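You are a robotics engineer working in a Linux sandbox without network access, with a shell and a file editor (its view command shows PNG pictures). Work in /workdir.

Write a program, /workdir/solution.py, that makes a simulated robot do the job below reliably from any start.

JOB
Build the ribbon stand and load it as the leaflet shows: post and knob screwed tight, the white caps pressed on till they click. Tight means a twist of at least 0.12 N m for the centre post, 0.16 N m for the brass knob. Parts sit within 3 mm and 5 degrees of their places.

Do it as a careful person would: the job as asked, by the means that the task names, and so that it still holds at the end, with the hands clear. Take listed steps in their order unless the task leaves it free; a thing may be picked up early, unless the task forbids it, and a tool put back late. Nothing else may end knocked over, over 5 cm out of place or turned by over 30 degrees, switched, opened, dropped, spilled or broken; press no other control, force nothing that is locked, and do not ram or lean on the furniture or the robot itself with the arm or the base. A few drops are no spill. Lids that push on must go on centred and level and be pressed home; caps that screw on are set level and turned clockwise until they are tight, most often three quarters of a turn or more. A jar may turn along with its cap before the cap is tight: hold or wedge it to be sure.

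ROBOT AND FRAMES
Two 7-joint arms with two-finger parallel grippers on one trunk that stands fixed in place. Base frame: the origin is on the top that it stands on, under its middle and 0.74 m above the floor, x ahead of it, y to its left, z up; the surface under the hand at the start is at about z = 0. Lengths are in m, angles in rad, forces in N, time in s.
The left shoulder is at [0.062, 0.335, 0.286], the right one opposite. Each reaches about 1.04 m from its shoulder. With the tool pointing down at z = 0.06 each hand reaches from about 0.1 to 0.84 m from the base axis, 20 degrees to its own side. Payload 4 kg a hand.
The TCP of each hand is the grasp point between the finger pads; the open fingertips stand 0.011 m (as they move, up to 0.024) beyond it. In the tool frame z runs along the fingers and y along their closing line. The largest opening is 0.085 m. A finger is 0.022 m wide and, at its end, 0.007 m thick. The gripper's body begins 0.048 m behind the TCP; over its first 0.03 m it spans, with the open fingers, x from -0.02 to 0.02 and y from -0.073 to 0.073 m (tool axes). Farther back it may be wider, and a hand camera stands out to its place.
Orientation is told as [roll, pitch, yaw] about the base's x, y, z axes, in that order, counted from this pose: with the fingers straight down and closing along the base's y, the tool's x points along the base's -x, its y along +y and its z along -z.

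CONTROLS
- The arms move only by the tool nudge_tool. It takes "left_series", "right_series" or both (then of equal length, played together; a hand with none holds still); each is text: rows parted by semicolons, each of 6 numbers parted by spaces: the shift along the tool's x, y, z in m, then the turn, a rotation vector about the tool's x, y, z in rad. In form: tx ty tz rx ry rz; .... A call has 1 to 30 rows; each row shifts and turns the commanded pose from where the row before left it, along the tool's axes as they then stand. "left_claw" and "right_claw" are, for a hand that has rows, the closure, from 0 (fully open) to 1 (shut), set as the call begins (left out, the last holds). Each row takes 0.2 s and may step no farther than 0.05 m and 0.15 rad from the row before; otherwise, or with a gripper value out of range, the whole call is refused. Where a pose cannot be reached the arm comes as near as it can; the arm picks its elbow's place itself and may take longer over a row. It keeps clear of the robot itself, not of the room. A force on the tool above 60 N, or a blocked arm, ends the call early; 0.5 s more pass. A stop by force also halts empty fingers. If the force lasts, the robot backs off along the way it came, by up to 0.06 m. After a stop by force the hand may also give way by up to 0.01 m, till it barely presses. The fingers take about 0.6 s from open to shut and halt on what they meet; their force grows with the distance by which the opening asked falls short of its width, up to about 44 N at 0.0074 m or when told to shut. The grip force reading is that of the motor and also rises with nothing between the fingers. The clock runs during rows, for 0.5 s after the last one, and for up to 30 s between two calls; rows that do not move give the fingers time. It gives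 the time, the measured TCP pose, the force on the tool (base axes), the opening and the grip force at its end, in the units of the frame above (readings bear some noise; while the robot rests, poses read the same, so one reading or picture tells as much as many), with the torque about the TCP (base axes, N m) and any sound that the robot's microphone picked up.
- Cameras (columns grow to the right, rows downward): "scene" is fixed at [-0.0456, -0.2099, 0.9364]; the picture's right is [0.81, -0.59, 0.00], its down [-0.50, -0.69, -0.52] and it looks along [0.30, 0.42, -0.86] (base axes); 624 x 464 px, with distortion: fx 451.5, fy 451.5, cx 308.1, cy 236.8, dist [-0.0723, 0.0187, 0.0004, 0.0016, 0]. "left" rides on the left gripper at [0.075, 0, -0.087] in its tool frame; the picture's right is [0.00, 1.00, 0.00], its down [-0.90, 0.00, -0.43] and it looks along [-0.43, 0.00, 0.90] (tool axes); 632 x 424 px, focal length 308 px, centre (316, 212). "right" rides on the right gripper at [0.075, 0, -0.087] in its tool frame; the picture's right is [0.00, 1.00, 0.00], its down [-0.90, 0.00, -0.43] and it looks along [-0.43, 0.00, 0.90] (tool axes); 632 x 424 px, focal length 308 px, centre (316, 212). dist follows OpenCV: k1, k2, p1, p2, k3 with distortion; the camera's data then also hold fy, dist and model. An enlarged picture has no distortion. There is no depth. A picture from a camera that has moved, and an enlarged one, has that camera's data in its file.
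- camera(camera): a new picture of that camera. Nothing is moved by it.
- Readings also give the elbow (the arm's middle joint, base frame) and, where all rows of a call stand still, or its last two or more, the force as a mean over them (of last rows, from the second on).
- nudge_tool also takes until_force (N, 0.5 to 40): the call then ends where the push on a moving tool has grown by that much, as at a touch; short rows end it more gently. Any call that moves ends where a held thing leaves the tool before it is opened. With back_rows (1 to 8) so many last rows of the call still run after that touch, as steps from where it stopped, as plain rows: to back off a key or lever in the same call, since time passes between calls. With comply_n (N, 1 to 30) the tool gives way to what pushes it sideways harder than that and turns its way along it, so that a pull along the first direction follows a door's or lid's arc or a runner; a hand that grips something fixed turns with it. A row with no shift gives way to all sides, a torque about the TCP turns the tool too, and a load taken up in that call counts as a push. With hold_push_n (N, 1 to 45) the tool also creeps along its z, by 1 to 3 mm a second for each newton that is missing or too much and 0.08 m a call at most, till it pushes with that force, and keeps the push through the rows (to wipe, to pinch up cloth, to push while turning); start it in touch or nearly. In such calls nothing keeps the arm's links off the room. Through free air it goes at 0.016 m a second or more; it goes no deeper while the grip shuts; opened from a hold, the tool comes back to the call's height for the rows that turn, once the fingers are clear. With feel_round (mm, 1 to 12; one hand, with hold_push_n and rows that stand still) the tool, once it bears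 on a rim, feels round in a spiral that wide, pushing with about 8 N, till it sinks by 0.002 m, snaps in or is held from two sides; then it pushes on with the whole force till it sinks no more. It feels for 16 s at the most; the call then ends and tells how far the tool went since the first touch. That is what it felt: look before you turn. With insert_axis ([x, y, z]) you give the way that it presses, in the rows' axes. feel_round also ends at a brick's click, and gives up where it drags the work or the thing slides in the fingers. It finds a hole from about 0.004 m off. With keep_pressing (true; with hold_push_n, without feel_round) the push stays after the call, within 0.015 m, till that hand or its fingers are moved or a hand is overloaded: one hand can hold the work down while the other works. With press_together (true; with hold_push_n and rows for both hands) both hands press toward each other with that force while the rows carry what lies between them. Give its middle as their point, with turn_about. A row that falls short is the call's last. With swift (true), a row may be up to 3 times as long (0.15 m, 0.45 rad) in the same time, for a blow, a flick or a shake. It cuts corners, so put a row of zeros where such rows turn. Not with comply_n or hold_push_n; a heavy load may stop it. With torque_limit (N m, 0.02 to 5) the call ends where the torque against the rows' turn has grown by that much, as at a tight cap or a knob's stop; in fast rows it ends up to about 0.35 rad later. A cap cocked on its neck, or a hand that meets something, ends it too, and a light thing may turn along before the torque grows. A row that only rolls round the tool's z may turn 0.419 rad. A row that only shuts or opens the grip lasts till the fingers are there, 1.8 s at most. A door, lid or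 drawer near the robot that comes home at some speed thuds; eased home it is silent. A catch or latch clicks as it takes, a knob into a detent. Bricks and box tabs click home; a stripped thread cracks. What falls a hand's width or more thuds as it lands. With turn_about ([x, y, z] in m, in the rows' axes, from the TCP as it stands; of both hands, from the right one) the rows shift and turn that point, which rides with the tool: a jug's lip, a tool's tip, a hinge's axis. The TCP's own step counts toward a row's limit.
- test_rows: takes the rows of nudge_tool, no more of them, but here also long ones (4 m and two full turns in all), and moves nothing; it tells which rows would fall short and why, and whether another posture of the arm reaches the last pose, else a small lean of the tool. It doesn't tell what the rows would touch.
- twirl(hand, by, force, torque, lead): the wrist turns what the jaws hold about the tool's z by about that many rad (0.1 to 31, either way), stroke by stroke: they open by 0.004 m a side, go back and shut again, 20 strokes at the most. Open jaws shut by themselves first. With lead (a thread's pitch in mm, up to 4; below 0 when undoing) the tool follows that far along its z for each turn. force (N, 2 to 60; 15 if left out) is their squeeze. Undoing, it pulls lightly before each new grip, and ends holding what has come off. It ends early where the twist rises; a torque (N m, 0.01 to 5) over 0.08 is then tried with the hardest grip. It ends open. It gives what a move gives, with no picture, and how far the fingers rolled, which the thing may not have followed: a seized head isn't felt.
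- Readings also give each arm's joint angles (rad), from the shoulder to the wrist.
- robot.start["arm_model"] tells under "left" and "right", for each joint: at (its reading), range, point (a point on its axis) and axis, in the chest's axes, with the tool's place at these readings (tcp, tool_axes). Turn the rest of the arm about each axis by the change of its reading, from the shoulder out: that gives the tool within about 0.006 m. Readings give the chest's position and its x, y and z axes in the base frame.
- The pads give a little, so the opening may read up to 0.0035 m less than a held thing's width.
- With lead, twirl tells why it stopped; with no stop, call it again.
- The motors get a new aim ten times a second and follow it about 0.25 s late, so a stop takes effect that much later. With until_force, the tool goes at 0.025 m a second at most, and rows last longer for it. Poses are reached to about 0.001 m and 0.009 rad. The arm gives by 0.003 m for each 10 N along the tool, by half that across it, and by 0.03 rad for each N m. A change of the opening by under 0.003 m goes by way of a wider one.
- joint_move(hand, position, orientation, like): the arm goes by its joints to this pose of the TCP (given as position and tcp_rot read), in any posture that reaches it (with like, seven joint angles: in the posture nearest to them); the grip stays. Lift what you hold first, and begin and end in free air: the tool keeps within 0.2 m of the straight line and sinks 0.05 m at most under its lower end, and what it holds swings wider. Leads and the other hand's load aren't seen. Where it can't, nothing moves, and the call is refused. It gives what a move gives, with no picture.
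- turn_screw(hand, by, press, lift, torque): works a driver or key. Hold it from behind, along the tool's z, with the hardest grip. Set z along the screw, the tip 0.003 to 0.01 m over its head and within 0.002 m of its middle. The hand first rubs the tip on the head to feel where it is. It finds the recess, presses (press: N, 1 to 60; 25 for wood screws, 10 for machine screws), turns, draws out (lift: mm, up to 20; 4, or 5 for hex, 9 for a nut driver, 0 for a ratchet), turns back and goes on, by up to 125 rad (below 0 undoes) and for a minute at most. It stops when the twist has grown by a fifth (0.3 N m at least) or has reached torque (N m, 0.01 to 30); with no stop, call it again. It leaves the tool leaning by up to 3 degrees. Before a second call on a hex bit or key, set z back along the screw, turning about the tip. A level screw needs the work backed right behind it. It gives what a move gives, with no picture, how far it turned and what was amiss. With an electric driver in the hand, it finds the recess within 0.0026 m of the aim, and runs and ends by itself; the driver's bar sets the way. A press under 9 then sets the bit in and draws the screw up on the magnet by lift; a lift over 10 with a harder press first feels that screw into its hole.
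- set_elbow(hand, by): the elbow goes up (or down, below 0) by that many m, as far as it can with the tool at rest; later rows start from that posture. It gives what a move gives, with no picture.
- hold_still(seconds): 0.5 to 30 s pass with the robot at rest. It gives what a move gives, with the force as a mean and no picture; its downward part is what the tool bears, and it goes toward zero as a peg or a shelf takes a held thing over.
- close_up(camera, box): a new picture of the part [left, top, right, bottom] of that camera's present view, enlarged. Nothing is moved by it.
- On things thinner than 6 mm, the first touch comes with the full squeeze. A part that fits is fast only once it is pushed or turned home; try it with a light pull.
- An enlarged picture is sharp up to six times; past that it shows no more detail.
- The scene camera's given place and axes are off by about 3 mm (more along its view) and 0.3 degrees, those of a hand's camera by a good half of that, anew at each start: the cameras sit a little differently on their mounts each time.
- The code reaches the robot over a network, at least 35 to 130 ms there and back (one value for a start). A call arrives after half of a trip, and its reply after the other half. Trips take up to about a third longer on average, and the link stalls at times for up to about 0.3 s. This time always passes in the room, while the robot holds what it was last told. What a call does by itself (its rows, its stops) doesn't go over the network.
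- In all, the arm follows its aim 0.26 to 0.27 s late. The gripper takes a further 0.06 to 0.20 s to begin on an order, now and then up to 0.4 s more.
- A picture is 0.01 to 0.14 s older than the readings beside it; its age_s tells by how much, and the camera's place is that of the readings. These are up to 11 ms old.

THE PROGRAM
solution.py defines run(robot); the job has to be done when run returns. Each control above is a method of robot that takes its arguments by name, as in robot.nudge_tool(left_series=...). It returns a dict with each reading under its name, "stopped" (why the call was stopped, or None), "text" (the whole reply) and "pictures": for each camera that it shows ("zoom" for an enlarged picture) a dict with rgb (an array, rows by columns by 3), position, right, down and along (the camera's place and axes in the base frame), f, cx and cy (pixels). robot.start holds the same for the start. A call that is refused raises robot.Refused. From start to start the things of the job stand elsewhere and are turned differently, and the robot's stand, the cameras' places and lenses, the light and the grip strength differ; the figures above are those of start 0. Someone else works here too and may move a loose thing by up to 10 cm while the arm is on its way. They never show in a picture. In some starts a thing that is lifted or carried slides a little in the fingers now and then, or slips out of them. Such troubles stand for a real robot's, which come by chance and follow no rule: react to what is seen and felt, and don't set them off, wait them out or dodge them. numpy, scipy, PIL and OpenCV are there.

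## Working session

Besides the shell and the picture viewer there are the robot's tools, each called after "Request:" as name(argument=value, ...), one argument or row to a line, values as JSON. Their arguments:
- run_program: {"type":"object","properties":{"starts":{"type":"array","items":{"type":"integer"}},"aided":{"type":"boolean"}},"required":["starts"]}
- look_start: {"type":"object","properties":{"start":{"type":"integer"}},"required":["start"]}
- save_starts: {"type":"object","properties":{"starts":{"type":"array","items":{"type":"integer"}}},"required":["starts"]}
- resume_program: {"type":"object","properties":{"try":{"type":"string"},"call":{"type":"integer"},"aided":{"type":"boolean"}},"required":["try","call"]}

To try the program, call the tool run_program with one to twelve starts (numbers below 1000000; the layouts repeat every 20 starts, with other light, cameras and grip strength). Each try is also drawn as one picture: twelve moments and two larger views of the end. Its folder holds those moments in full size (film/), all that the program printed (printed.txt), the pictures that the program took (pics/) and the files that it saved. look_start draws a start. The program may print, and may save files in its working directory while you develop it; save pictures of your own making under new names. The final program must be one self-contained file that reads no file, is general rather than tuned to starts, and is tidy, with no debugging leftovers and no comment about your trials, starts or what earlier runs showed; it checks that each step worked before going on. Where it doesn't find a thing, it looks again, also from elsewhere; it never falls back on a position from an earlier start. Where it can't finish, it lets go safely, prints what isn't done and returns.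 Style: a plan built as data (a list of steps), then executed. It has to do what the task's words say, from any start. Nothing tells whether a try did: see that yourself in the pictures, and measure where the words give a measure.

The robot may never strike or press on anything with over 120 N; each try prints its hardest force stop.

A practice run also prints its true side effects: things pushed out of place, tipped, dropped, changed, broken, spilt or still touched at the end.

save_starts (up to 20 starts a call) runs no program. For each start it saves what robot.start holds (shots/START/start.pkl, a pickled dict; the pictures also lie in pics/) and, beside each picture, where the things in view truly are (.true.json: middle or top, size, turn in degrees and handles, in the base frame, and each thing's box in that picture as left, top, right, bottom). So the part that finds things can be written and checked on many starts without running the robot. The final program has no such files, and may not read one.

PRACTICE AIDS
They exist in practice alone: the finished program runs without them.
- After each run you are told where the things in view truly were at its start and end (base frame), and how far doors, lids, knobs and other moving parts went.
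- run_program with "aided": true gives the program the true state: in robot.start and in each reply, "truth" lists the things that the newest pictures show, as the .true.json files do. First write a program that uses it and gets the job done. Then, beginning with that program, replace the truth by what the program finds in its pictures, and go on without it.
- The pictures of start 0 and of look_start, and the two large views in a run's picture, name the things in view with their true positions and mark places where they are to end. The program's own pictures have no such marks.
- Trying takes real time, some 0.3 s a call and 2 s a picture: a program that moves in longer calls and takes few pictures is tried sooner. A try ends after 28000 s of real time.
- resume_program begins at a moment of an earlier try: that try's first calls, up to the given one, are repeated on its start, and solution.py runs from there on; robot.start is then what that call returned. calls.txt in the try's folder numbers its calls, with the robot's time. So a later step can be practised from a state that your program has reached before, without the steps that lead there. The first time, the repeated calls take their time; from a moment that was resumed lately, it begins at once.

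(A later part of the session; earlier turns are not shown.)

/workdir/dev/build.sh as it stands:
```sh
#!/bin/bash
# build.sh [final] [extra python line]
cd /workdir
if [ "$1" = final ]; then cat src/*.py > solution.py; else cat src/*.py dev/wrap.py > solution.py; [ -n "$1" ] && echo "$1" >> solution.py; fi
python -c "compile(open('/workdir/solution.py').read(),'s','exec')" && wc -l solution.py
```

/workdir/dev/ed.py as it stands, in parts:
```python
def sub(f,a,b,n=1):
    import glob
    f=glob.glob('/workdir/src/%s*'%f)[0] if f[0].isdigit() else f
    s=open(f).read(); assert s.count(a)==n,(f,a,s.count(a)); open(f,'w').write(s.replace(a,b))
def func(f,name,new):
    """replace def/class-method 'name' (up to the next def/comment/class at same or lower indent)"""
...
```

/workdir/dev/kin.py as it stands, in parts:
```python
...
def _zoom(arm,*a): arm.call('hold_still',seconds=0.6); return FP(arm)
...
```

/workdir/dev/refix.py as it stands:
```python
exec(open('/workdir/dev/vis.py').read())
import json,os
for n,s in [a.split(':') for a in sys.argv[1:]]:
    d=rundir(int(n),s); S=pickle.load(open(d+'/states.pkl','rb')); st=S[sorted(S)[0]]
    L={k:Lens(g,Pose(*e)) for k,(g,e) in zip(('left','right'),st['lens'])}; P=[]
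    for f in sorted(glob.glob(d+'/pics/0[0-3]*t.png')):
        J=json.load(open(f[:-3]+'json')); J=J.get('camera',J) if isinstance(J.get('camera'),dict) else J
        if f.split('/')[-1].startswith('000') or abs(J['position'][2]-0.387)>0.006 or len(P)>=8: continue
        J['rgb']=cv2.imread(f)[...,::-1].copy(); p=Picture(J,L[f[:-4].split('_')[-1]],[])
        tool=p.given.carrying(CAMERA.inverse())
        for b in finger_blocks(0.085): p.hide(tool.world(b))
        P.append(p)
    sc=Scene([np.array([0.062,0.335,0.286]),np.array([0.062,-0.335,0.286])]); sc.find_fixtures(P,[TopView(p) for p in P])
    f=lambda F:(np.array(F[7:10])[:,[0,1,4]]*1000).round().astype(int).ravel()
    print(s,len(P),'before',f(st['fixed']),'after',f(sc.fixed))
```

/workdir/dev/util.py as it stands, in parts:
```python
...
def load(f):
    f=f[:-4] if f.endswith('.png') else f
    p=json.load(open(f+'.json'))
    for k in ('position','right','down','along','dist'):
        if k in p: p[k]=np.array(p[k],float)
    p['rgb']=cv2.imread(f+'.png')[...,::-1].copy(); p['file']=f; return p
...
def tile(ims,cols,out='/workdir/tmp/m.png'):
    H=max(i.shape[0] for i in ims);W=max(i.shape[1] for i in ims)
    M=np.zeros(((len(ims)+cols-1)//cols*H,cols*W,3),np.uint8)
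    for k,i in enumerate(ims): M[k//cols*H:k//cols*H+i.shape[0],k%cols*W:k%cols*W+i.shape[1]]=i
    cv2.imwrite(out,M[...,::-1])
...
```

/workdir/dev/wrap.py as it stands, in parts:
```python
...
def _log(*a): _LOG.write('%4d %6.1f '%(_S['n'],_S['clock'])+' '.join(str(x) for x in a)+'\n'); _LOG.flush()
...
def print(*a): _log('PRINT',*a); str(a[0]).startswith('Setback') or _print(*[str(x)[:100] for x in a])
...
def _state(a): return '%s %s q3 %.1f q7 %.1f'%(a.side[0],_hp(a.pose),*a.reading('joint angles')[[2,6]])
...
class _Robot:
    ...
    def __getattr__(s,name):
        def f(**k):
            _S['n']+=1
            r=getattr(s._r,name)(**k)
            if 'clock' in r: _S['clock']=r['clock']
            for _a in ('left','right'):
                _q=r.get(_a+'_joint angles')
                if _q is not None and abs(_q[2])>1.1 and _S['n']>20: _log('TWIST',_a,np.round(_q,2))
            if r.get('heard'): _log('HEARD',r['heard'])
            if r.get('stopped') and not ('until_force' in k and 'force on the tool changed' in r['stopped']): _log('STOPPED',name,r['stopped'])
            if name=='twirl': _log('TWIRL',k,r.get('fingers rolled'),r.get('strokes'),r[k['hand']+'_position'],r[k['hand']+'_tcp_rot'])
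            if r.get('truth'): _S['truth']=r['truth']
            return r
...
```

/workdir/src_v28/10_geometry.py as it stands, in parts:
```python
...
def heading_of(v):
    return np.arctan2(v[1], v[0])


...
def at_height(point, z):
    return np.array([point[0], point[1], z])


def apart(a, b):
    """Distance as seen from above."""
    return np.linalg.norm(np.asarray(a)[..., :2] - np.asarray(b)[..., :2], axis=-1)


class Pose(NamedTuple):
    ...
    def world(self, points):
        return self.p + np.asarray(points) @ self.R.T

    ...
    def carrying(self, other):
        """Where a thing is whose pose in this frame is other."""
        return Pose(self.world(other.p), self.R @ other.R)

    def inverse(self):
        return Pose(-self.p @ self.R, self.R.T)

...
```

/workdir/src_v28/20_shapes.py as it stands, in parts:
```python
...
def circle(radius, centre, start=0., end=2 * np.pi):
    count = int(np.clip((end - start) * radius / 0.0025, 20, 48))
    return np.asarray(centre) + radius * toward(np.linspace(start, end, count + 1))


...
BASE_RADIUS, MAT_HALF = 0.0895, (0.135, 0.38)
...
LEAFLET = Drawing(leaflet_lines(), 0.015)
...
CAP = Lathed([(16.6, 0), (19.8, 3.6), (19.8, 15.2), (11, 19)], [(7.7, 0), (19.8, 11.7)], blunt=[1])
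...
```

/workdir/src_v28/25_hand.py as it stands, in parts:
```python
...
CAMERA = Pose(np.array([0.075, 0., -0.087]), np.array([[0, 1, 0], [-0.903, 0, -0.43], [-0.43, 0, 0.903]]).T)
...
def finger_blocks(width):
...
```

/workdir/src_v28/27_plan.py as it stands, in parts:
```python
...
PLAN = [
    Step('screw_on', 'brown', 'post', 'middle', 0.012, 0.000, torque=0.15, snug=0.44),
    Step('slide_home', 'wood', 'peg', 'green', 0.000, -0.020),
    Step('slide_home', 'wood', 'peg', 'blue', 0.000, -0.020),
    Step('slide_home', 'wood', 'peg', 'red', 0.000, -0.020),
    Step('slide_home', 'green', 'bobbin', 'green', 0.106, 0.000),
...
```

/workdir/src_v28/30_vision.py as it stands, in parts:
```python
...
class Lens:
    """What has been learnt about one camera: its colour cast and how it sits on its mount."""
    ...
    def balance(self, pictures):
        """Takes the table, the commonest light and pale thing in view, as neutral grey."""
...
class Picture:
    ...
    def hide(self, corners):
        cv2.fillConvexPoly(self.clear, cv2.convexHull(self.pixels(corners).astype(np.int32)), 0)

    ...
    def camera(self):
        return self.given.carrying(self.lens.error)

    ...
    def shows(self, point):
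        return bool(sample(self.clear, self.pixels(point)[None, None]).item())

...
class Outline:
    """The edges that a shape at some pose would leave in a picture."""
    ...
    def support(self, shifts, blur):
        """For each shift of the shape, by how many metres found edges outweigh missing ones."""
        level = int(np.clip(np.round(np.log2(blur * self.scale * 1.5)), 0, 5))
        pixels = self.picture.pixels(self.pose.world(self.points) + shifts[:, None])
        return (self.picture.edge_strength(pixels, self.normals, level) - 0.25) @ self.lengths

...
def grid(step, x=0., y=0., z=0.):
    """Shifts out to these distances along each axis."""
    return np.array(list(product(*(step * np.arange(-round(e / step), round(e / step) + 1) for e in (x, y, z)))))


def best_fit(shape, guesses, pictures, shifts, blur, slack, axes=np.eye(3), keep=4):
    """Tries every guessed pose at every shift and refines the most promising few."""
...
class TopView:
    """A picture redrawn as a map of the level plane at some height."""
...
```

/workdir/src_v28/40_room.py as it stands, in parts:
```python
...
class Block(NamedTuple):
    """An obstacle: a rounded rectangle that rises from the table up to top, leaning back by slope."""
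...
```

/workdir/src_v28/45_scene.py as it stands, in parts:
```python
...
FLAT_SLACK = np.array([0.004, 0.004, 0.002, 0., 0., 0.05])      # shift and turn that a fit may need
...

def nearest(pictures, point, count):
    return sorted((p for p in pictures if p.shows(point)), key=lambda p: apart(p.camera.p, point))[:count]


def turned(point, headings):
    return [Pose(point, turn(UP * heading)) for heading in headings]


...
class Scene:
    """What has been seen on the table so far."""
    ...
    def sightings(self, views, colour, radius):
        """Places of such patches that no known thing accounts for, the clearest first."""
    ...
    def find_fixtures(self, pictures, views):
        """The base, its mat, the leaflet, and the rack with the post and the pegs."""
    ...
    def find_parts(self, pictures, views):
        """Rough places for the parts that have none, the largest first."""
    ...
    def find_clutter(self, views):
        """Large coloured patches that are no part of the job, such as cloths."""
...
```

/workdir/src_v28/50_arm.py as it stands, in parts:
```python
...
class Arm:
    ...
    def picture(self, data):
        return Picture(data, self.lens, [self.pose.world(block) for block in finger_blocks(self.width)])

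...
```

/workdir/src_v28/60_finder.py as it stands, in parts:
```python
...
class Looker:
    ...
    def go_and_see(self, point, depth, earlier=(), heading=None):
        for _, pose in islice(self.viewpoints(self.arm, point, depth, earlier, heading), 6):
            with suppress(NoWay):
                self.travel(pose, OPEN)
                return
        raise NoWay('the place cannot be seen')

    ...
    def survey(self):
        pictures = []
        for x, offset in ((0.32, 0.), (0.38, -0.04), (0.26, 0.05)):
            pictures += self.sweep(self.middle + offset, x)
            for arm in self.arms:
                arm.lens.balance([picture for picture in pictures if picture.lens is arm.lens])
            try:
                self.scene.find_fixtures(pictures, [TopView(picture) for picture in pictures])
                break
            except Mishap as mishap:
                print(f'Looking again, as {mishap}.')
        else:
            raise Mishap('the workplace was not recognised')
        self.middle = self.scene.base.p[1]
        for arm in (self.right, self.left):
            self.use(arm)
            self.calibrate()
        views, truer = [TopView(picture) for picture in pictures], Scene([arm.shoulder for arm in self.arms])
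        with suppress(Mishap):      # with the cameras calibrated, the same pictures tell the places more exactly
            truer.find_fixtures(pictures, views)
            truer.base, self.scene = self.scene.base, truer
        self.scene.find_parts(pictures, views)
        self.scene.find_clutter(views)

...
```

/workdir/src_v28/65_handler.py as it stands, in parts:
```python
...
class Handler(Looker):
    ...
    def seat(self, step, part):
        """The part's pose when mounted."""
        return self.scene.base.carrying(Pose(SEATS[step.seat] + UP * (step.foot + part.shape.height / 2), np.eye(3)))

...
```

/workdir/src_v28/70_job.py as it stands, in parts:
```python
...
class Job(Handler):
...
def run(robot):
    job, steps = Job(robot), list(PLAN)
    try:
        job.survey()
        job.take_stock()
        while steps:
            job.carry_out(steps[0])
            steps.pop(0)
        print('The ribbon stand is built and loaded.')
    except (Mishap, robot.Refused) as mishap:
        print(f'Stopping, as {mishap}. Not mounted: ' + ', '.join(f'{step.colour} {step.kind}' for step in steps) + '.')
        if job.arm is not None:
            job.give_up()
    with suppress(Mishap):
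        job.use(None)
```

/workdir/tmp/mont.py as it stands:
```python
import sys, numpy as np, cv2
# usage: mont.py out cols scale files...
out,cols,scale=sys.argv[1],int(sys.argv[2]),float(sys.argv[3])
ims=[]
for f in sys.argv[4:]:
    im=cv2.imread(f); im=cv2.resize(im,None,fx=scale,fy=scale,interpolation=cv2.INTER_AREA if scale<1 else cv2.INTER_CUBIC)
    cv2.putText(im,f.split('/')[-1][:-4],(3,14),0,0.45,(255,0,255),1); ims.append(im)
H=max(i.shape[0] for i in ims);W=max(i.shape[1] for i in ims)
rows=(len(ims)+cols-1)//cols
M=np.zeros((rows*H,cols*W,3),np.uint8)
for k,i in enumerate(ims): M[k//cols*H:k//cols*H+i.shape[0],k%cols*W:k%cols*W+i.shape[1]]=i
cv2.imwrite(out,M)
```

```bash
cd /workdir && cat dev/vis.py; cat > dev/surv.py <<'E'
exec(open('/workdir/dev/vis.py').read())
import json,os
def survey_pics(d):
    L={k:Lens(np.full(3,150,np.float32)) for k in('left','right')}; P=[]
    for f in sorted(glob.glob(d+'/pics/0[0-3]*t.png')):
        J=json.load(open(f[:-3]+'json')); J=J.get('camera',J) if isinstance(J.get('camera'),dict) else J
        if f.split('/')[-1].startswith('000') or abs(J['position'][2]-0.387)>0.006 or len(P)>=8: continue
        J['rgb']=cv2.imread(f)[...,::-1].copy(); p=Picture(J,L[f[:-4].split('_')[-1]],[])
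        tool=p.given.carrying(CAMERA.inverse())
        for b in finger_blocks(0.085): p.hide(tool.world(b))
        P.append(p)
    for l in L.values(): l.balance([p for p in P if p.lens is l])
    return P
if __name__=='__main__':
  for d in sys.argv[1:]:
    P=survey_pics(d); V=[TopView(p) for p in P]
    sc=Scene([np.array([0.062,0.335,0.286]),np.array([0.062,-0.335,0.286])])
    print(d,len(P),[(pl[:2].round(3),len([p for p in P if p.shows(pl)])) for pl in sc.sightings(V,'brown',BASE_RADIUS)[:4]])
E
python dev/surv.py runs/036_start600; python tmp/mont.py tmp/m.png 4 0.55 runs/036_start600/pics/0[0-3][1-9]*t.png runs/036_start600/pics/0[23]0*t.png
```

```text
import sys,pickle,glob,time
exec(''.join(open(f).read() for f in sorted(glob.glob('/workdir/src/*.py'))))
sys.path.insert(0,'/workdir/dev')
from util import tile
def rotvec_of(m): return Rotation.from_matrix(m).as_rotvec()
Pose.lean=property(lambda s:np.arctan2(s.R[2,0],-s.R[2,2]))
def survey(f):
    D=pickle.load(open(f,'rb')); L={s:Lens(np.full(3,150,np.float32)) for s in('left','right')}
    P=[Picture(d['pic'],L[d['side']],[Pose(d['p'],d['R']).world(b) for b in finger_blocks(0.085)]) for d in D]
    for l in L.values(): l.balance([p for p in P if p.lens is l])
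    T=list({(t['name'],tuple(t['centre'])):t for d in D for t in d['truth']}.values())
    return P,T
def overlay(shape,pose,pic,size=200,half=None,text=''):
    o=Outline(shape,pose,pic); c=pic.pixels(pose.p); half=(half or 1.3*np.linalg.norm(o.points,axis=1).max())*o.scale; k=size/2/half
    M=np.array([[k,0,size/2-k*c[0]],[0,k,size/2-k*c[1]]]); im=cv2.warpAffine(pic.rgb,M,(size,size),flags=cv2.INTER_CUBIC)
    for q,l in zip(o.pixels*k+M[:,2],o.lengths):
        x,y=np.round(q).astype(int)
        if l>0 and 0<=x<size and 0<=y<size: im[y:y+1+(size>250),x:x+1+(size>250)]=(0,255,0)
    cv2.putText(im,text,(2,11),0,0.38,(255,255,0),1); return im
np.set_printoptions(precision=4,suppress=True,linewidth=180)
def unpic(d):
    p=Picture.__new__(Picture); p.rgb=cv2.imdecode(d['rgb'],-1); p.clear=cv2.imdecode(d['clear'],-1); p.f=d['f']; p.centre=d['centre']; p.given=Pose(*d['given']); p.lens=Lens(d['grey'],Pose(*d['error'])); return p
def rundir(n,s=''): return sorted(glob.glob('/workdir/runs/%03d_start%s'%(n,s if s!='' else '*')))[0]
def fits(n,s=''):
    F=pickle.load(open(rundir(n,s)+'/fits.pkl','rb'))
    for f in F: f['pose']=Pose(*f['pose']); f['guess']=Pose(*f['guess']); f['tool']=Pose(*f['tool']); f['S']=globals()[f['shape']]
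    return {f['k']:f for f in F}
def pics(f): return [unpic(d) for d in f['pics']]
def show(F,ks,size=300,cols=4,half=None):
    tile([overlay(F[k]['S'],F[k]['pose'],p,size,half,'%d %s %.2f'%(k,F[k]['who'][:18],F[k]['share'])) for k in ks for p in pics(F[k])],cols)
def scene_of(n,s='',i=0):
    S=pickle.load(open(rundir(n,s)+'/states.pkl','rb')); st=S[sorted(S)[i]]
    sc=Scene([np.array([0.062,0.335,0.286]),np.array([0.062,-0.335,0.286])]); sc.base,sc.mat=Pose(*st['base']),Pose(*st['mat']); sc.fixed=[Block(*b) for b in st['fixed']]; sc.clutter=[Block(*b) for b in st.get('clutter',[])]
    for p,(pose,m) in zip(sc.parts,st['parts']): p.pose,p.mounted=(None if pose is None else Pose(*pose)),m
    return sc
runs/036_start600 8 [(array([0.313, 0.251]), 4), (array([0.266, 0.529]), 2), (array([0.374, 0.772]), 0), (array([0.074, 0.771]), 0)]
```

View /workdir/tmp/m.png

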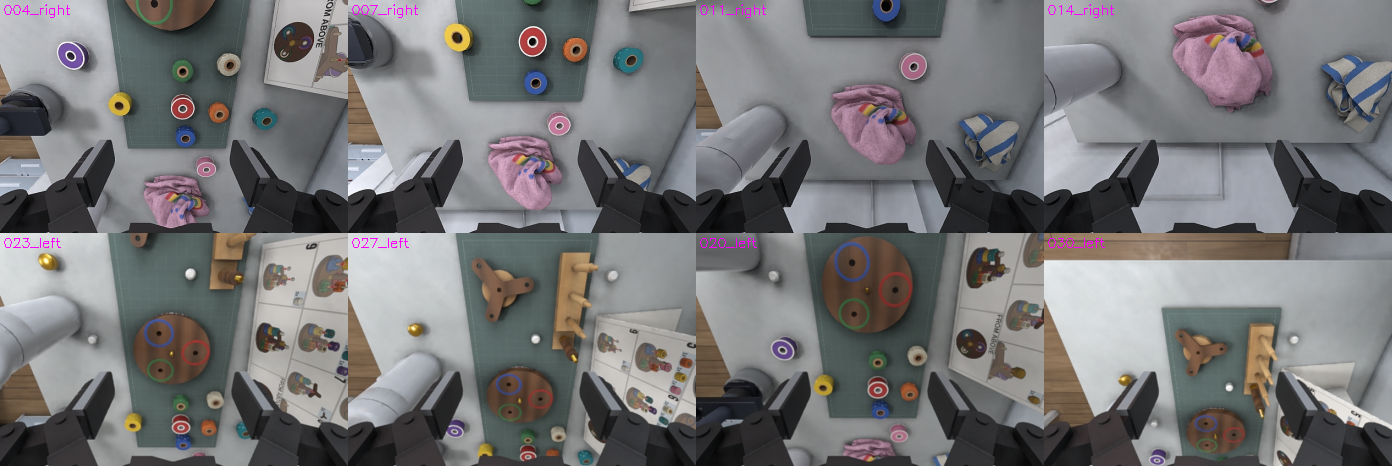

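```bash
cd /workdir && cat dev/ed.py; ls -d runs/*/pics | wc -l; ls -d runs/*/pics | cut -d_ -f1 | uniq -c | tr '\n' ' '; ls runs/*/survey.pkl | wc -l; cat dev/kin.py | head -70; ls runs/036_start607; cat runs/036_start607/printed.txt
```

```text
def sub(f,a,b,n=1):
    import glob
    f=glob.glob('/workdir/src/%s*'%f)[0] if f[0].isdigit() else f
    s=open(f).read(); assert s.count(a)==n,(f,a,s.count(a)); open(f,'w').write(s.replace(a,b))
def func(f,name,new):
    """replace def/class-method 'name' (up to the next def/comment/class at same or lower indent)"""
    import glob,re
    f=glob.glob('/workdir/src/%s*'%f)[0]; L=open(f).read().split('\n')
    idx=[i for i,l in enumerate(L) if re.match(r'\s*(def|class) %s\b'%name,l)]; assert len(idx)==1,(name,idx)
    i=idx[0]; ind=len(L[i])-len(L[i].lstrip()); j=i+1
    while j<len(L) and (not L[j].strip() or len(L[j])-len(L[j].lstrip())>ind): j+=1
    k=j
    while not L[k-1].strip(): k-=1
    L[i:(k if new else j)]=new.strip('\n').split('\n') if new else []
    open(f,'w').write('\n'.join(L))
118
      1 runs/002       1 runs/003       1 runs/004       1 runs/005       1 runs/006       1 runs/007       1 runs/008       1 runs/009       3 runs/010       1 runs/011       1 runs/013       1 runs/014      10 runs/015       1 runs/016       1 runs/017       1 runs/018       3 runs/019       1 runs/020       6 runs/021       1 runs/022       8 runs/023       8 runs/024       8 runs/025       8 runs/026       1 runs/027       1 runs/028       1 runs/029       8 runs/030       4 runs/031       8 runs/032       1 runs/033       8 runs/034       8 runs/035       8 runs/036 11
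exec(open('/workdir/dev/vis.py').read())
SC=pickle.load(open('/workdir/dev/scenes.pkl','rb'))
class Fake:
    class Refused(Exception): pass
    def __init__(s,n): s.start=pickle.load(open('/workdir/shots/%d/start.pkl'%n,'rb')); s.r={k:v for k,v in s.start.items() if k!='pictures'}; s.t=0; s.n=0; s.r['stopped']=None
    def out(s,t,stopped=None): s.t+=t; s.n+=1; s.r['stopped']=stopped; return dict(s.r)
    def joint_move(s,hand,position,orientation,like):
        arm=getattr(s.job,hand); q=arm.posture(Pose(np.array(position),Rotation.from_euler('xyz',orientation).as_matrix()@DOWN))
        d=np.abs(q-s.r[hand+'_joint angles']).max(); s.r.update({hand+'_position':position,hand+'_tcp_rot':orientation,hand+'_joint angles':q}); return s.out(0.75+3.1*d)
    def hold_still(s,seconds): return s.out(seconds)
    def twirl(s,**k): return s.out(0,'rose to the torque')
    def nudge_tool(s,**k):
        h='left' if 'left_series' in k else 'right'; arm=getattr(s.job,h); rows=np.array([r.split() for r in k[h+'_series'].split(';')],float)
        p=arm.pose.world(rows[:,:3].sum(0)); st=None
        if 'until_force' in k and arm.part is not None:
            f=s.job.foot(); fl=BASE_TOP+s.step.foot if apart(f,s.job.scene.base.p)<0.08 else MAT_TOP
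            if f[2]+p[2]-arm.pose.p[2]<fl: p[2]=arm.pose.p[2]+fl-f[2]; st='force'; s.r['heard']='snap'
        s.r[h+'_position']=p; s.r[h+'_joint angles']=q=arm.posture(Pose(p,arm.pose.R))
        if q[3]>2.53 or q[3]<0.1 or abs(q[5])>2.04: print('   LIMIT',q.round(2),p,s.step[:3],[sys._getframe(i).f_code.co_name for i in range(3,7)])
        if h+'_claw' in k:
            w=OPEN*(1-k[h+'_claw'])
            if w==0 and sys._getframe(4).f_code.co_name=='pick_up': w=KINDS[s.step.kind].width
            s.r[h+'_gripper_width']=w
        return s.out(0.7+0.2*len(rows),st)
class FP:
    def __init__(s,arm): s.camera=arm.pose.carrying(CAMERA)
def _zoom(arm,*a): arm.call('hold_still',seconds=0.6); return FP(arm)
Arm.zoom=Arm.look=_zoom
best_fit=lambda shape,g,*a,**k: Fit(g[0],1,0.7)
refined=lambda shape,g,*a,**k: Fit(g,1,0.7)
Job.check_grip=lambda s: True
Job.check_base=lambda s: None
def job_for(n):
    st=SC[n]; r=Fake(n); j=r.job=Job(r); sc=j.scene
    sc.base,sc.mat=Pose(*st['base']),Pose(*st['mat']); sc.fixed=[Block(*b) for b in st['fixed']]; sc.clutter=[Block(*b) for b in st.get('clutter',[])]
    for p,(pose,m) in zip(sc.parts,st['parts']): p.pose=None if pose is None else Pose(*pose)
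    j.middle=sc.base.p[1]; j.arm=j.left
    for a in j.arms: a.swing_to(a.rest(j.middle))
    return j,r
EV=[]
def _ev(cls,name,f):
    g=getattr(cls,name)
    def h(s,*a,**k): EV.append(f(s,*a)); return g(s,*a,**k)
    setattr(cls,name,h)
_ev(Job,'put_down',lambda s,t:'put '+s.arm.part.name.split()[1]); _ev(Job,'push_free',lambda s,p:'PUSH '+p.name)
if __name__=='__main__' and 'FUZZ' not in globals():
  for n in map(int,sys.argv[1:]) if sys.argv[1:] else sorted(SC):
    j,r=job_for(n); t=time.time(); EV.clear()
    for r.step in PLAN:
        if all(p.pose is None for p in j.scene.parts if p.name==r.step.colour+' '+r.step.kind and not p.mounted): continue
        try: j.carry_out(r.step)
        except Mishap as m: print('FAIL',m); break
    j.use(None); print(n,'sim %.0f calls %d cpu %.0f'%(r.t,r.n,time.time()-t),EV,flush=True)
calls.txt
film
film.png
pics
printed.txt
solution.py
Setback: the place cannot be seen.
The ribbon stand is built and loaded.
```

```bash
cd /workdir && python - <<'E'
L=[l.split() for l in open('runs/036_start607/calls.txt') if l[0].isdigit()]
for a,b,c in zip(L,L[1:],L[2:]):
    if b[3]=='hold_still' and c[3] not in('close_up','camera'): print(a,b,c)
E
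head -3 runs/036_start607/calls.txt; ls runs/036_start607/pics/*.png | sed 's/.*\///' | tr '\n' ' ' | cut -c1-3000
```

```text
['576', '1072.1', 's', 'joint_move'] ['577', '1074.5', 's', 'hold_still'] ['578', '1075.9', 's', 'nudge_tool']
1 5.9 s joint_move
2 7.1 s hold_still
3 7.2 s camera
000_left.png 000_right.png 000_scene.png 004_right.png 007_right.png 011_right.png 014_right.png 019_left.png 023_left.png 026_left.png 030_left.png 038_right.png 042_right.png 046_right.png 052_right.png 061_left.png 064_left.png 068_left.png 073_left.png 081_zoom.png 088_zoom.png 094_zoom.png 097_zoom.png 102_zoom.png 110_zoom.png 115_zoom.png 121_zoom.png 126_zoom.png 137_zoom.png 139_zoom.png 150_zoom.png 153_zoom.png 176_zoom.png 179_zoom.png 182_zoom.png 188_zoom.png 192_zoom.png 201_zoom.png 204_zoom.png 212_zoom.png 215_zoom.png 219_zoom.png 223_zoom.png 227_zoom.png 235_zoom.png 237_zoom.png 246_zoom.png 250_zoom.png 253_zoom.png 256_zoom.png 260_zoom.png 271_zoom.png 273_zoom.png 282_zoom.png 286_zoom.png 290_zoom.png 293_zoom.png 297_zoom.png 306_zoom.png 308_zoom.png 323_zoom.png 326_zoom.png 330_zoom.png 333_zoom.png 338_zoom.png 348_zoom.png 350_zoom.png 368_zoom.png 372_zoom.png 375_zoom.png 381_zoom.png 387_zoom.png 397_zoom.png 399_zoom.png 412_zoom.png 415_zoom.png 419_zoom.png 422_zoom.png 427_zoom.png 435_zoom.png 437_zoom.png 450_zoom.png 455_zoom.png 460_zoom.png 463_zoom.png 467_zoom.png 476_zoom.png 478_zoom.png 492_zoom.png 496_zoom.png 500_zoom.png 503_zoom.png 509_zoom.png 519_zoom.png 521_left.png 523_zoom.png 536_zoom.png 540_zoom.png 545_zoom.png 548_zoom.png 552_zoom.png 563_zoom.png 565_zoom.png 578_zoom.png 581_zoom.png 584_zoom.png 588_zoom.png 593_zoom.png 604_zoom.png 606_zoom.png 617_zoom.png 620_zoom.png 624_zoom.png 637_zoom.png 640_zoom.png 646_zoom.png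 651_zoom.png 660_zoom.png 662_zoom.png 673_zoom.png 676_zoom.png 681_zoom.png 684_zoom.png 688_zoom.png 694_zoom.png 706_zoom.png 709_zoom.png 713_zoom.png 722_zoom.png 724_zoom.png 732_zoom.png 735_zoom.png 741_zoom.png 746_zoom.png 750_zoom.png 756_zoom.png 769_zoom.png 772_zoom.png 776_zoom.png 784_zoom.png 786_zoom.png 794_zoom.png 797_zoom.png 816_zoom.png 819_zoom.png 823_zoom.png 828_zoom.png 832_zoom.png 842_zoom.png 844_left.png 846_zoom.png 855_zoom.png 858_zoom.png 862_zoom.png 865_zoom.png 869_zoom.png 877_zoom.png 879_left.png 881_zoom.png 889_zoom.png 893_zoom.png 896_zoom.png 899_zoom.png 903_zoom.png 912_zoom.png 914_zoom.png 923_zoom.png 926_zoom.png 
```

```bash
cd /workdir && sed -n 560,600p runs/036_start607/calls.txt | awk '{printf "%s:%s ",$1,$4}'; python tmp/mont.py tmp/m.png 4 0.4 runs/036_start607/pics/{617,620,624,637,640,646,651,660}_zoom.png; for k in 617 620 624 637 640 646 651; do python -c "
import json;J=json.load(open('runs/036_start607/pics/${k}_zoom.json'));J=J.get('camera',J) if isinstance(J.get('camera'),dict) else J;print($k,J['position'],J['along'])"; done
```

```text
560:nudge_tool 561:nudge_tool 562:nudge_tool 563:joint_move 564:joint_move 565:nudge_tool 566:hold_still 567:close_up 568:joint_move 569:hold_still 570:close_up 571:joint_move 572:joint_move 573:hold_still 574:close_up 575:joint_move 576:joint_move 577:hold_still 578:nudge_tool 579:joint_move 580:joint_move 581:hold_still 582:close_up 583:joint_move 584:hold_still 585:close_up 586:joint_move 587:joint_move 588:hold_still 589:close_up 590:nudge_tool 591:joint_move 592:joint_move 593:hold_still 594:close_up 595:nudge_tool 596:joint_move 597:nudge_tool 598:nudge_tool 599:joint_move 600:joint_move 617 [0.2086, 0.1568, 0.274] [-0.2169, 0.3721, -0.9025]
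620 [0.3294, 0.228, 0.2738] [-0.2166, 0.3722, -0.9026]
624 [0.1235, -0.1478, 0.1975] [-0.2167, 0.3722, -0.9024]
637 [0.2642, 0.1044, 0.3201] [-0.3139, 0.2936, -0.9029]
640 [0.1166, -0.1678, 0.1975] [-0.1308, 0.4099, -0.9027]
646 [0.0667, -0.065, 0.1973] [0.3154, -0.2926, -0.9027]
651 [0.1114, -0.1741, 0.1362] [-0.5161, 0.3074, -0.7995]
```

View /workdir/tmp/m.png

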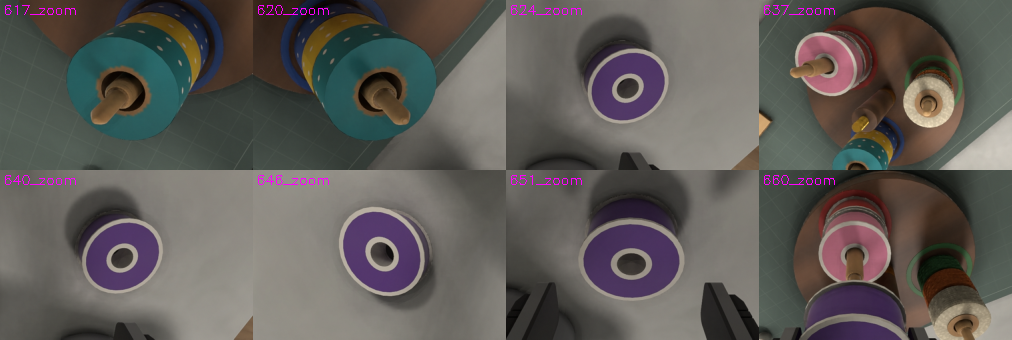

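```bash
cd /workdir && python - <<'E'
exec(open('dev/ed.py').read())
func('45','nearest','''
def nearest(pictures, point, count):
    showing = [picture for picture in pictures if picture.shows(point)] or pictures
    return sorted(showing, key=lambda picture: apart(picture.camera.p, point))[:count]
''')
sub('70','''            except Mishap as mishap:
                part.setbacks += 1''','''            except Exception as mishap:     # whatever went wrong, the step starts again with a fresh look
                part.setbacks += 1''')
sub('70','except (Mishap, robot.Refused) as mishap:','except Exception as mishap:')
sub('dev/wrap.py','''            r=getattr(s._r,name)(**k)
''','''            try: r=getattr(s._r,name)(**k)
            except s.Refused as e:
                _log('REFUSED',name,_sys._getframe(3).f_code.co_name,np.round(k.get('position',0),3),np.round(k.get('orientation',0),2),e); raise
''')
E
cat > dev/sfuzz.py <<'E'
__name__='x'
exec(open('/workdir/dev/surv.py').read())
import traceback
cv2.setNumThreads(1)
rng=np.random.default_rng(int(sys.argv[1]))
def go(P):
    sc=Scene([np.array([0.062,0.335,0.286]),np.array([0.062,-0.335,0.286])]); V=[TopView(p) for p in P]
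    sh=[]; f=sc.fixture
    def fx(name,fits): sh.append(round(max(fits,key=lambda f:f.support).share,2) if fits else 0); return f(name,fits)
    sc.fixture=fx
    sc.find_fixtures(P,V); sc.find_parts(P,V); sc.find_clutter(V); return sc,sh
D=sorted(d for d in glob.glob('/workdir/runs/0[23]*_start*') if os.path.exists(d+'/pics/004_right.png') or os.path.exists(d+'/pics/003_right.png'))[::-1]
for d in D:
    try:
        P=survey_pics(d)
        if len(P)<7: continue
        a,s0=go(P)
        Q=[];L={}
        for p in P:
            k=id(p.lens)
            if k not in L: L[k]=(Lens(np.full(3,150,np.float32)),rng.uniform(.75,1.25)*rng.uniform(.93,1.07,3),rng.uniform(.01,.8),rng.uniform(0,3),rng.uniform(.9,1.1))
            l,g,b,n,ga=L[k]; q=Picture.__new__(Picture); q.__dict__.update({k:v for k,v in p.__dict__.items() if k!='edge_levels'}); q.lens=l
            q.rgb=np.clip(255*(cv2.GaussianBlur(p.rgb.astype(np.float32),(0,0),b)/255)**ga*g+rng.normal(0,n,p.rgb.shape),0,255).astype(np.uint8); Q.append(q)
        for l,*_ in L.values(): l.balance([q for q in Q if q.lens is l])
        b,s1=go(Q)
        df=np.abs(np.array(a.fixed[6:10])-np.array(b.fixed[6:10]))[:,:2].max(1)*1000
        bad=[p.name+('?' if q.pose is None else '!' if p.pose is None else '') for p,q in zip(a.parts,b.parts) if p.shape is not CAP and (p.pose is None or q.pose is None or apart(p.pose.p,q.pose.p)>0.008)]
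        print(d[-12:],s0,s1,'base %.1f'%(apart(a.base.p,b.base.p)*1000),df.round(),bad,flush=True)
    except Exception: print(d[-12:],'EXC',traceback.format_exc()[-200:],flush=True)
E
(python dev/sfuzz.py 1 | sed 's/np.float[0-9]*//g' > tmp/sfuzz.txt 2>&1 &) 
cat > tmp/extra.py <<'E'
def _run(robot):
    j=Job(robot); st=_pk.load(open('/workdir/dev/scenes.pkl','rb'))[7]; sc=j.scene
    sc.base,sc.mat=Pose(*st['base']),Pose(*st['mat']); sc.fixed=[Block(*b) for b in st['fixed']]; sc.clutter=[Block(*b) for b in st.get('clutter',[])]
    for p,(pose,m) in zip(sc.parts,st['parts']): p.pose=None if pose is None else Pose(*pose)
    for p,s in list(zip(sc.parts,PLAN))[:12]: p.pose=j.seat(s,p); p.mounted=True
    j.middle=sc.base.p[1]; pt=sc.parts[12].pose.p; j.arm=min(j.arms,key=lambda a:apart(a.pose.p,pt))
    class FP: camera=j.arm.pose.carrying(CAMERA)
    _log(_state(j.arm),pt)
    try: j.go_and_see(pt,0.06+0.027+0.012,[FP])
    except Mishap as m: _log(m)
    _log(_state(j.arm))
E
dev/build.sh "$(cat tmp/extra.py)"
```

```text
1865 solution.py
```

Request:
resume_program(
  try="036_start607",
  call=573,
  aided=true,
)

```text
start 607: the program ran to its end; ended at 1074 s after 8 calls; force stops 0; side effects: none; picture: runs/037_start607/film.png
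truly, at the start (base frame, m): stand peg middle [0.37, 0.52, 0.076], turned -90.0 degrees; stand peg middle [0.37, 0.47, 0.076], turned -90.0 degrees; stand peg middle [0.37, 0.42, 0.076], turned -90.0 degrees; ribbon spool middle [0.129, -0.04, 0.017], turned -179.0 degrees; ribbon spool middle [0.475, -0.178, 0.013], turned 24.0 degrees; ribbon spool middle [0.031, -0.127, 0.013], turned -96.0 degrees; tape roll middle [0.401, 0.014, 0.02], turned -173.0 degrees; tape roll middle [0.191, -0.157, 0.02], turned -70.0 degrees; tape roll middle [0.075, 0.18, 0.013], turned 88.0 degrees; twine bobbin middle [0.129, 0.081, 0.017], turned 149.0 degrees; twine bobbin middle [0.328, -0.154, 0.02], turned -167.0 degrees; twine bobbin middle [0.262, -0.03, 0.02], turned -10.0 degrees; top plate middle [0.239, 0.482, 0.027], turned -80.0 degrees; centre post middle [0.37, 0.365, 0.066], turned -90.0 degrees; peg cap middle [0.397, 0.065, 0.017], turned -167.0 degrees; peg cap middle [0.373, 0.567, 0.017], turned 180.0 degrees
truly, at the end (base frame, m): stand peg middle [0.321, 0.2, 0.076], turned -75.0 degrees; stand peg middle [0.237, 0.248, 0.076], turned 136.0 degrees; stand peg middle [0.237, 0.152, 0.076], turned -150.0 degrees; ribbon spool middle [0.322, 0.2, 0.046], turned -179.0 degrees; ribbon spool middle [0.32, 0.201, 0.072], turned 144.0 degrees; ribbon spool middle [0.031, -0.127, 0.013], turned -96.0 degrees; tape roll middle [0.238, 0.248, 0.046], turned -39.0 degrees; tape roll middle [0.237, 0.249, 0.072], turned -68.0 degrees; tape roll middle [0.237, 0.248, 0.098], turned 103.0 degrees; twine bobbin middle [0.237, 0.151, 0.072], turned 133.0 degrees; twine bobbin middle [0.237, 0.152, 0.098], turned -25.0 degrees; top plate middle [0.239, 0.482, 0.027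], turned -80.0 degrees; centre post middle [0.265, 0.2, 0.086], turned -90.0 degrees; peg cap middle [0.397, 0.065, 0.017], turned -167.0 degrees; peg cap middle [0.24, 0.388, 0.017], turned -94.0 degrees; peg cap middle [0.373, 0.567, 0.017], turned 180.0 degrees
```

```bash
cd /workdir && cut -c1-330 runs/037_start607/log.txt; cat tmp/sfuzz.txt | head -40
```

```text
   0    0.0 l [ 0.0863 -0.0831  0.1105] h-1.04 l-0.00 q3 -0.0 q7 -0.5 [ 0.0289 -0.1297  0.009 ]
   2 1068.7 REFUSED joint_move swing_along [-0.087 -0.144  0.077] [0.   0.4  2.62] it found no way there; nothing moved
   3 1068.7 REFUSED joint_move swing_along [-0.064 -0.157  0.142] [0.   0.4  2.62] it found no way there; nothing moved
   6 1073.5 REFUSED joint_move swing_along [-0.104 -0.134  0.123] [0.   0.4  2.62] it found no way there; nothing moved
   7 1073.5 REFUSED joint_move swing_along [-0.081 -0.147  0.188] [0.   0.4  2.62] it found no way there; nothing moved
   8 1073.5 REFUSED joint_move swing_along [-0.121 -0.125  0.169] [0.   0.4  2.62] it found no way there; nothing moved
   8 1073.5 the place cannot be seen
   8 1073.5 l [ 0.101  -0.1721  0.1637] h-0.47 l0.19 q3 0.0 q7 -1.3
   8 1073.5 END cpu 2 real 1026 mem 97
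036_start619 [(0.78), (0.64), (0.68), (0.57)] [(0.76), (0.65), (0.67), (0.65)] base 0.1 [0. 0. 0. 0.] []
036_start613 [(0.63), (0.62), (0.48), (0.58)] [(0.63), (0.62), (0.48), (0.58)] base 0.1 [0. 0. 0. 0.] []
036_start611 [(0.77), (0.71), (0.57), (0.63)] [(0.76), (0.72), (0.58), (0.63)] base 0.1 [0. 0. 0. 0.] []
036_start607 [(0.72), (0.57), (0.47), (0.59)] [(0.71), (0.57), (0.48), (0.6)] base 0.1 [0. 0. 0. 2.] []
036_start605 [(0.81), (0.63), (0.5), (0.66)] [(0.8), (0.65), (0.51), (0.65)] base 0.0 [0. 0. 0. 0.] []
036_start602 [(0.65), (0.66), (0.58), (0.62)] [(0.65), (0.67), (0.58), (0.62)] base 0.0 [0. 0. 0. 0.] []
036_start601 [(0.8), (0.68), (0.58), (0.66)] [(0.81), (0.7), (0.58), (0.68)] base 0.0 [0. 0. 0. 0.] []
036_start600 [(0.8), (0.69), (0.59), (0.61)] [(0.8), (0.7), (0.6), (0.61)] base 0.0 [0. 0. 0. 0.] []
035_start539 [(0.68), (0.58), (0.53), (0.58)] [(0.67), (0.58), (0.54), (0.58)] base 0.1 [0. 0. 0. 0.] []
035_start519 [(0.64), (0.5), (0.62), (0.59)] [(0.64), (0.5), (0.63), (0.59)] base 0.0 [0. 0. 0. 0.] []
035_start516 [(0.57), (0.57), (0.51), (0.65)] [(0.57), (0.57), (0.51), (0.65)] base 0.0 [0. 0. 0. 0.] []
035_start515 [(0.81), (0.59), (0.51), (0.46)] [(0.81), (0.6), (0.51), (0.46)] base 0.0 [0. 0. 0. 0.] []
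035_start512 [(0.79), (0.7), (0.52), (0.58)] [(0.78), (0.71), (0.53), (0.57)] base 0.0 [0. 0. 0. 0.] []
035_start509 [(0.8), (0.65), (0.6), (0.61)] [(0.8), (0.65), (0.6), (0.6)] base 0.0 [0. 0. 0. 0.] []
035_start508 [(0.71), (0.58), (0.58), (0.63)] [(0.72), (0.6), (0.59), (0.62)] base 0.0 [0. 0. 0. 0.] []
035_start503 [(0.67), (0.56), (0.51), (0.6)] [(0.66), (0.56), (0.5), (0.6)] base 0.0 [0. 0. 0. 0.] []
034_start419 [(0.64), (0.5), (0.56), (0.62)] [(0.65), (0.5), (0.54), (0.62)] base 0.0 [0. 0. 0. 0.] []
034_start418 [(0.8), (0.64), (0.53), (0.66)] [(0.78), (0.64), (0.54), (0.66)] base 0.1 [0. 0. 0. 0.] []
034_start417 [(0.62), (0.54), (0.57), (0.62)] [(0.62), (0.55), (0.58), (0.61)] base 0.1 [0. 0. 0. 0.] []
034_start416 [(0.64), (0.62), (0.56), (0.65)] [(0.63), (0.62), (0.56), (0.64)] base 0.0 [0. 0. 0. 0.] []
034_start414 [(0.77), (0.64), (0.66), (0.62)] [(0.77), (0.65), (0.66), (0.62)] base 0.1 [0. 0. 0. 0.] []
034_start409 [(0.6), (0.56), (0.54), (0.63)] [(0.61), (0.58), (0.51), (0.63)] base 0.1 [  0.   0. 112.   0.] []
034_start407 [(0.63), (0.49), (0.47), (0.7)] [(0.64), (0.51), (0.5), (0.7)] base 0.1 [0. 0. 0. 0.] []
034_start404 [(0.65), (0.58), (0.56), (0.62)] [(0.65), (0.59), (0.56), (0.62)] base 0.0 [0. 0. 0. 0.] []
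032_start311 [(0.69), (0.68), (0.59), (0.65)] [(0.69), (0.7), (0.6), (0.65)] base 0.1 [0. 0. 0. 0.] []
032_start308 [(0.79), (0.58), (0.58), (0.64)] [(0.8), (0.58), (0.58), (0.64)] base 0.0 [0. 0. 0. 0.] []
032_start307 [(0.71), (0.55), (0.47), (0.62)] [(0.72), (0.55), (0.48), (0.63)] base 0.0 [0. 0. 0. 0.] []
032_start305 [(0.81), (0.64), (0.55), (0.57)] [(0.8), (0.65), (0.56), (0.56)] base 0.0 [1. 1. 0. 0.] []
032_start304 [(0.73), (0.62), (0.42), (0.65)] [(0.73), (0.63), (0.4), (0.65)] base 0.0 [0. 0. 4. 0.] []
032_start303 [(0.73), (0.66), (0.52), (0.61)] [(0.74), (0.68), (0.53), (0.61)] base 0.1 [0. 0. 0. 0.] []
032_start302 [(0.62), (0.65), (0.47), (0.59)] [(0.63), (0.66), (0.48), (0.59)] base 0.5 [0. 0. 0. 0.] []
032_start301 [(0.65), (0.64), (0.52), (0.6)] [(0.65), (0.65), (0.52), (0.6)] base 0.0 [0. 0. 0. 0.] []
031_start219 [(0.78), (0.61), (0.55), (0.6)] [(0.78), (0.61), (0.55), (0.6)] base 0.0 [0. 0. 0. 0.] []
031_start213 [(0.56), (0.54), (0.67), (0.61)] [(0.56), (0.54), (0.66), (0.61)] base 0.2 [0. 0. 0. 0.] []
031_start212 [(0.79), (0.64), (0.56), (0.48)] [(0.79), (0.66), (0.56), (0.48)] base 0.0 [0. 0. 0. 0.] []
031_start209 [(0.69), (0.58), (0.59), (0.61)] [(0.69), (0.59), (0.59), (0.6)] base 0.0 [0. 0. 0. 0.] []
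030_start219 [(0.8), (0.61), (0.58), (0.6)] [(0.8), (0.61), (0.56), (0.6)] base 0.0 [0. 0. 4. 0.] []
030_start215 [(0.82), (0.62), (0.53), (0.61)] [(0.82), (0.64), (0.56), (0.62)] base 0.0 [0. 0. 0. 0.] []
030_start213 [(0.61), (0.54), (0.67), (0.59)] [(0.62), (0.56), (0.67), (0.66)] base 0.0 [1. 1. 0. 0.] []
030_start212 [(0.79), (0.63), (0.55)
```

```bash
cd /workdir && sleep 60; awk 'NR>39' tmp/sfuzz.txt | grep -vE "\[[0-4]\. [0-4]\. [0-4]\. [0-4]\.\] \[\]" | cut -c1-250; wc -l tmp/sfuzz.txt; cat > dev/leaf.py <<'E'
__name__='x'
exec(open('/workdir/dev/surv.py').read())
cv2.setNumThreads(1)
D=sorted((d for d in glob.glob('/workdir/runs/0[23]*_start*') if os.path.exists(d+'/pics/004_right.png') or os.path.exists(d+'/pics/003_right.png')),key=lambda d:(int(d.split('start')[1])%20,d))
SC=pickle.load(open('/workdir/dev/scenes.pkl','rb'))
for d in D:
    n=int(d.split('start')[1])%20
    if sys.argv[1:] and str(n) not in sys.argv[1:]: continue
    P=survey_pics(d)
    if len(P)<7: continue
    base=Pose(*SC[n]['base']); around=sorted(P,key=lambda p:apart(p.camera.p,base.p))
    f=best_fit(LEAFLET, turned(at_height(base.p + [0.23, 0, 0], 0), np.arange(-0.42, 0.43, 0.035)), around[:4],grid(0.008, 0.1, 0.18), 0.004, FLAT_SLACK, keep=6)
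    ys=np.arange(-0.24,0.241,0.002); sh=np.outer(ys,f.pose.R[:,1]); s=sum(Outline(LEAFLET,f.pose,p).support(sh,0.001) for p in around[:4])
    far=np.abs(ys)>0.02
    print(n,d[-12:],f.pose.p.round(3),'%.3f'%heading_of(f.pose.R[:,0]),'sup %.2f'%s[~far].max(),'alt %.2f at %.3f'%(s[far].max(),ys[far][s[far].argmax()]),flush=True)
E
python dev/leaf.py 9 4
```

```text
030_start212 [(0.79), (0.63), (0.55)
39 tmp/sfuzz.txt
4 /025_start24 [ 0.457  0.051 -0.002] -0.008 sup 0.96 alt 0.39 at -0.022
4 /026_start24 [ 0.457  0.051 -0.002] -0.008 sup 0.99 alt 0.42 at -0.022
4 032_start304 [ 0.456  0.053 -0.   ] -0.029 sup 0.40 alt 0.01 at -0.024
4 034_start404 [ 0.455  0.054 -0.001] -0.013 sup 0.96 alt 0.67 at -0.022
9 s/021_start9 [ 0.525  0.074 -0.002] 0.021 sup 1.14 alt 0.32 at -0.022
9 s/023_start9 [ 0.525  0.074 -0.002] 0.023 sup 1.11 alt 0.31 at -0.022
9 /025_start29 [0.525 0.072 0.002] 0.028 sup 0.82 alt 0.08 at -0.026
9 /026_start29 [0.525 0.072 0.002] 0.029 sup 0.83 alt 0.05 at -0.026
9 030_start209 [0.524 0.075 0.   ] 0.018 sup 1.06 alt 0.46 at -0.022
9 031_start209 [0.523 0.076 0.002] 0.018 sup 1.07 alt 0.57 at -0.022
9 034_start409 [0.523 0.187 0.   ] 0.018 sup 0.48 alt 0.34 at -0.078
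9 035_start509 [0.524 0.076 0.001] 0.019 sup 0.99 alt 0.49 at -0.026
```

```bash
cd /workdir && python dev/refix.py 34:409; cat > tmp/lf.py <<'E'
__name__='x'
exec(open('/workdir/dev/surv.py').read())
SC=pickle.load(open('/workdir/dev/scenes.pkl','rb')); ims=[]
for d in ('runs/034_start409','runs/032_start304'):
    n=int(d.split('start')[1])%20; P=survey_pics(d); base=Pose(*SC[n]['base']); around=sorted(P,key=lambda p:apart(p.camera.p,base.p))
    f=best_fit(LEAFLET, turned(at_height(base.p + [0.23, 0, 0], 0), np.arange(-0.42, 0.43, 0.035)), around[:4],grid(0.008, 0.1, 0.18), 0.004, FLAT_SLACK, keep=6)
    for p in around[:4]:
        im=p.rgb.copy()
        for q in Outline(LEAFLET,f.pose,p).pixels: cv2.circle(im,tuple(np.round(q).astype(int).tolist()),2,(0,255,0),-1)
        ims.append(im[:,300:])
tile(ims,4)
E
python tmp/lf.py; grep -n "def tile" -A8 dev/util.py | head -12
```

```text
409 8 before [329 147   2 625  77  17 418 390   0] after [330 150  -1 626  75  19 420 392  -2]
21:def tile(ims,cols,out='/workdir/tmp/m.png'):
22-    H=max(i.shape[0] for i in ims);W=max(i.shape[1] for i in ims)
23-    M=np.zeros(((len(ims)+cols-1)//cols*H,cols*W,3),np.uint8)
24-    for k,i in enumerate(ims): M[k//cols*H:k//cols*H+i.shape[0],k%cols*W:k%cols*W+i.shape[1]]=i
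25-    cv2.imwrite(out,M[...,::-1])
26-def tri(obs):
27-    A=np.zeros((3,3));b=np.zeros(3)
28-    for p,(u,v) in obs:
29-        d=p['along']+((u-p['cx'])*p['right']+(v-p['cy'])*p['down'])/p['f']; d/=np.linalg.norm(d)
```

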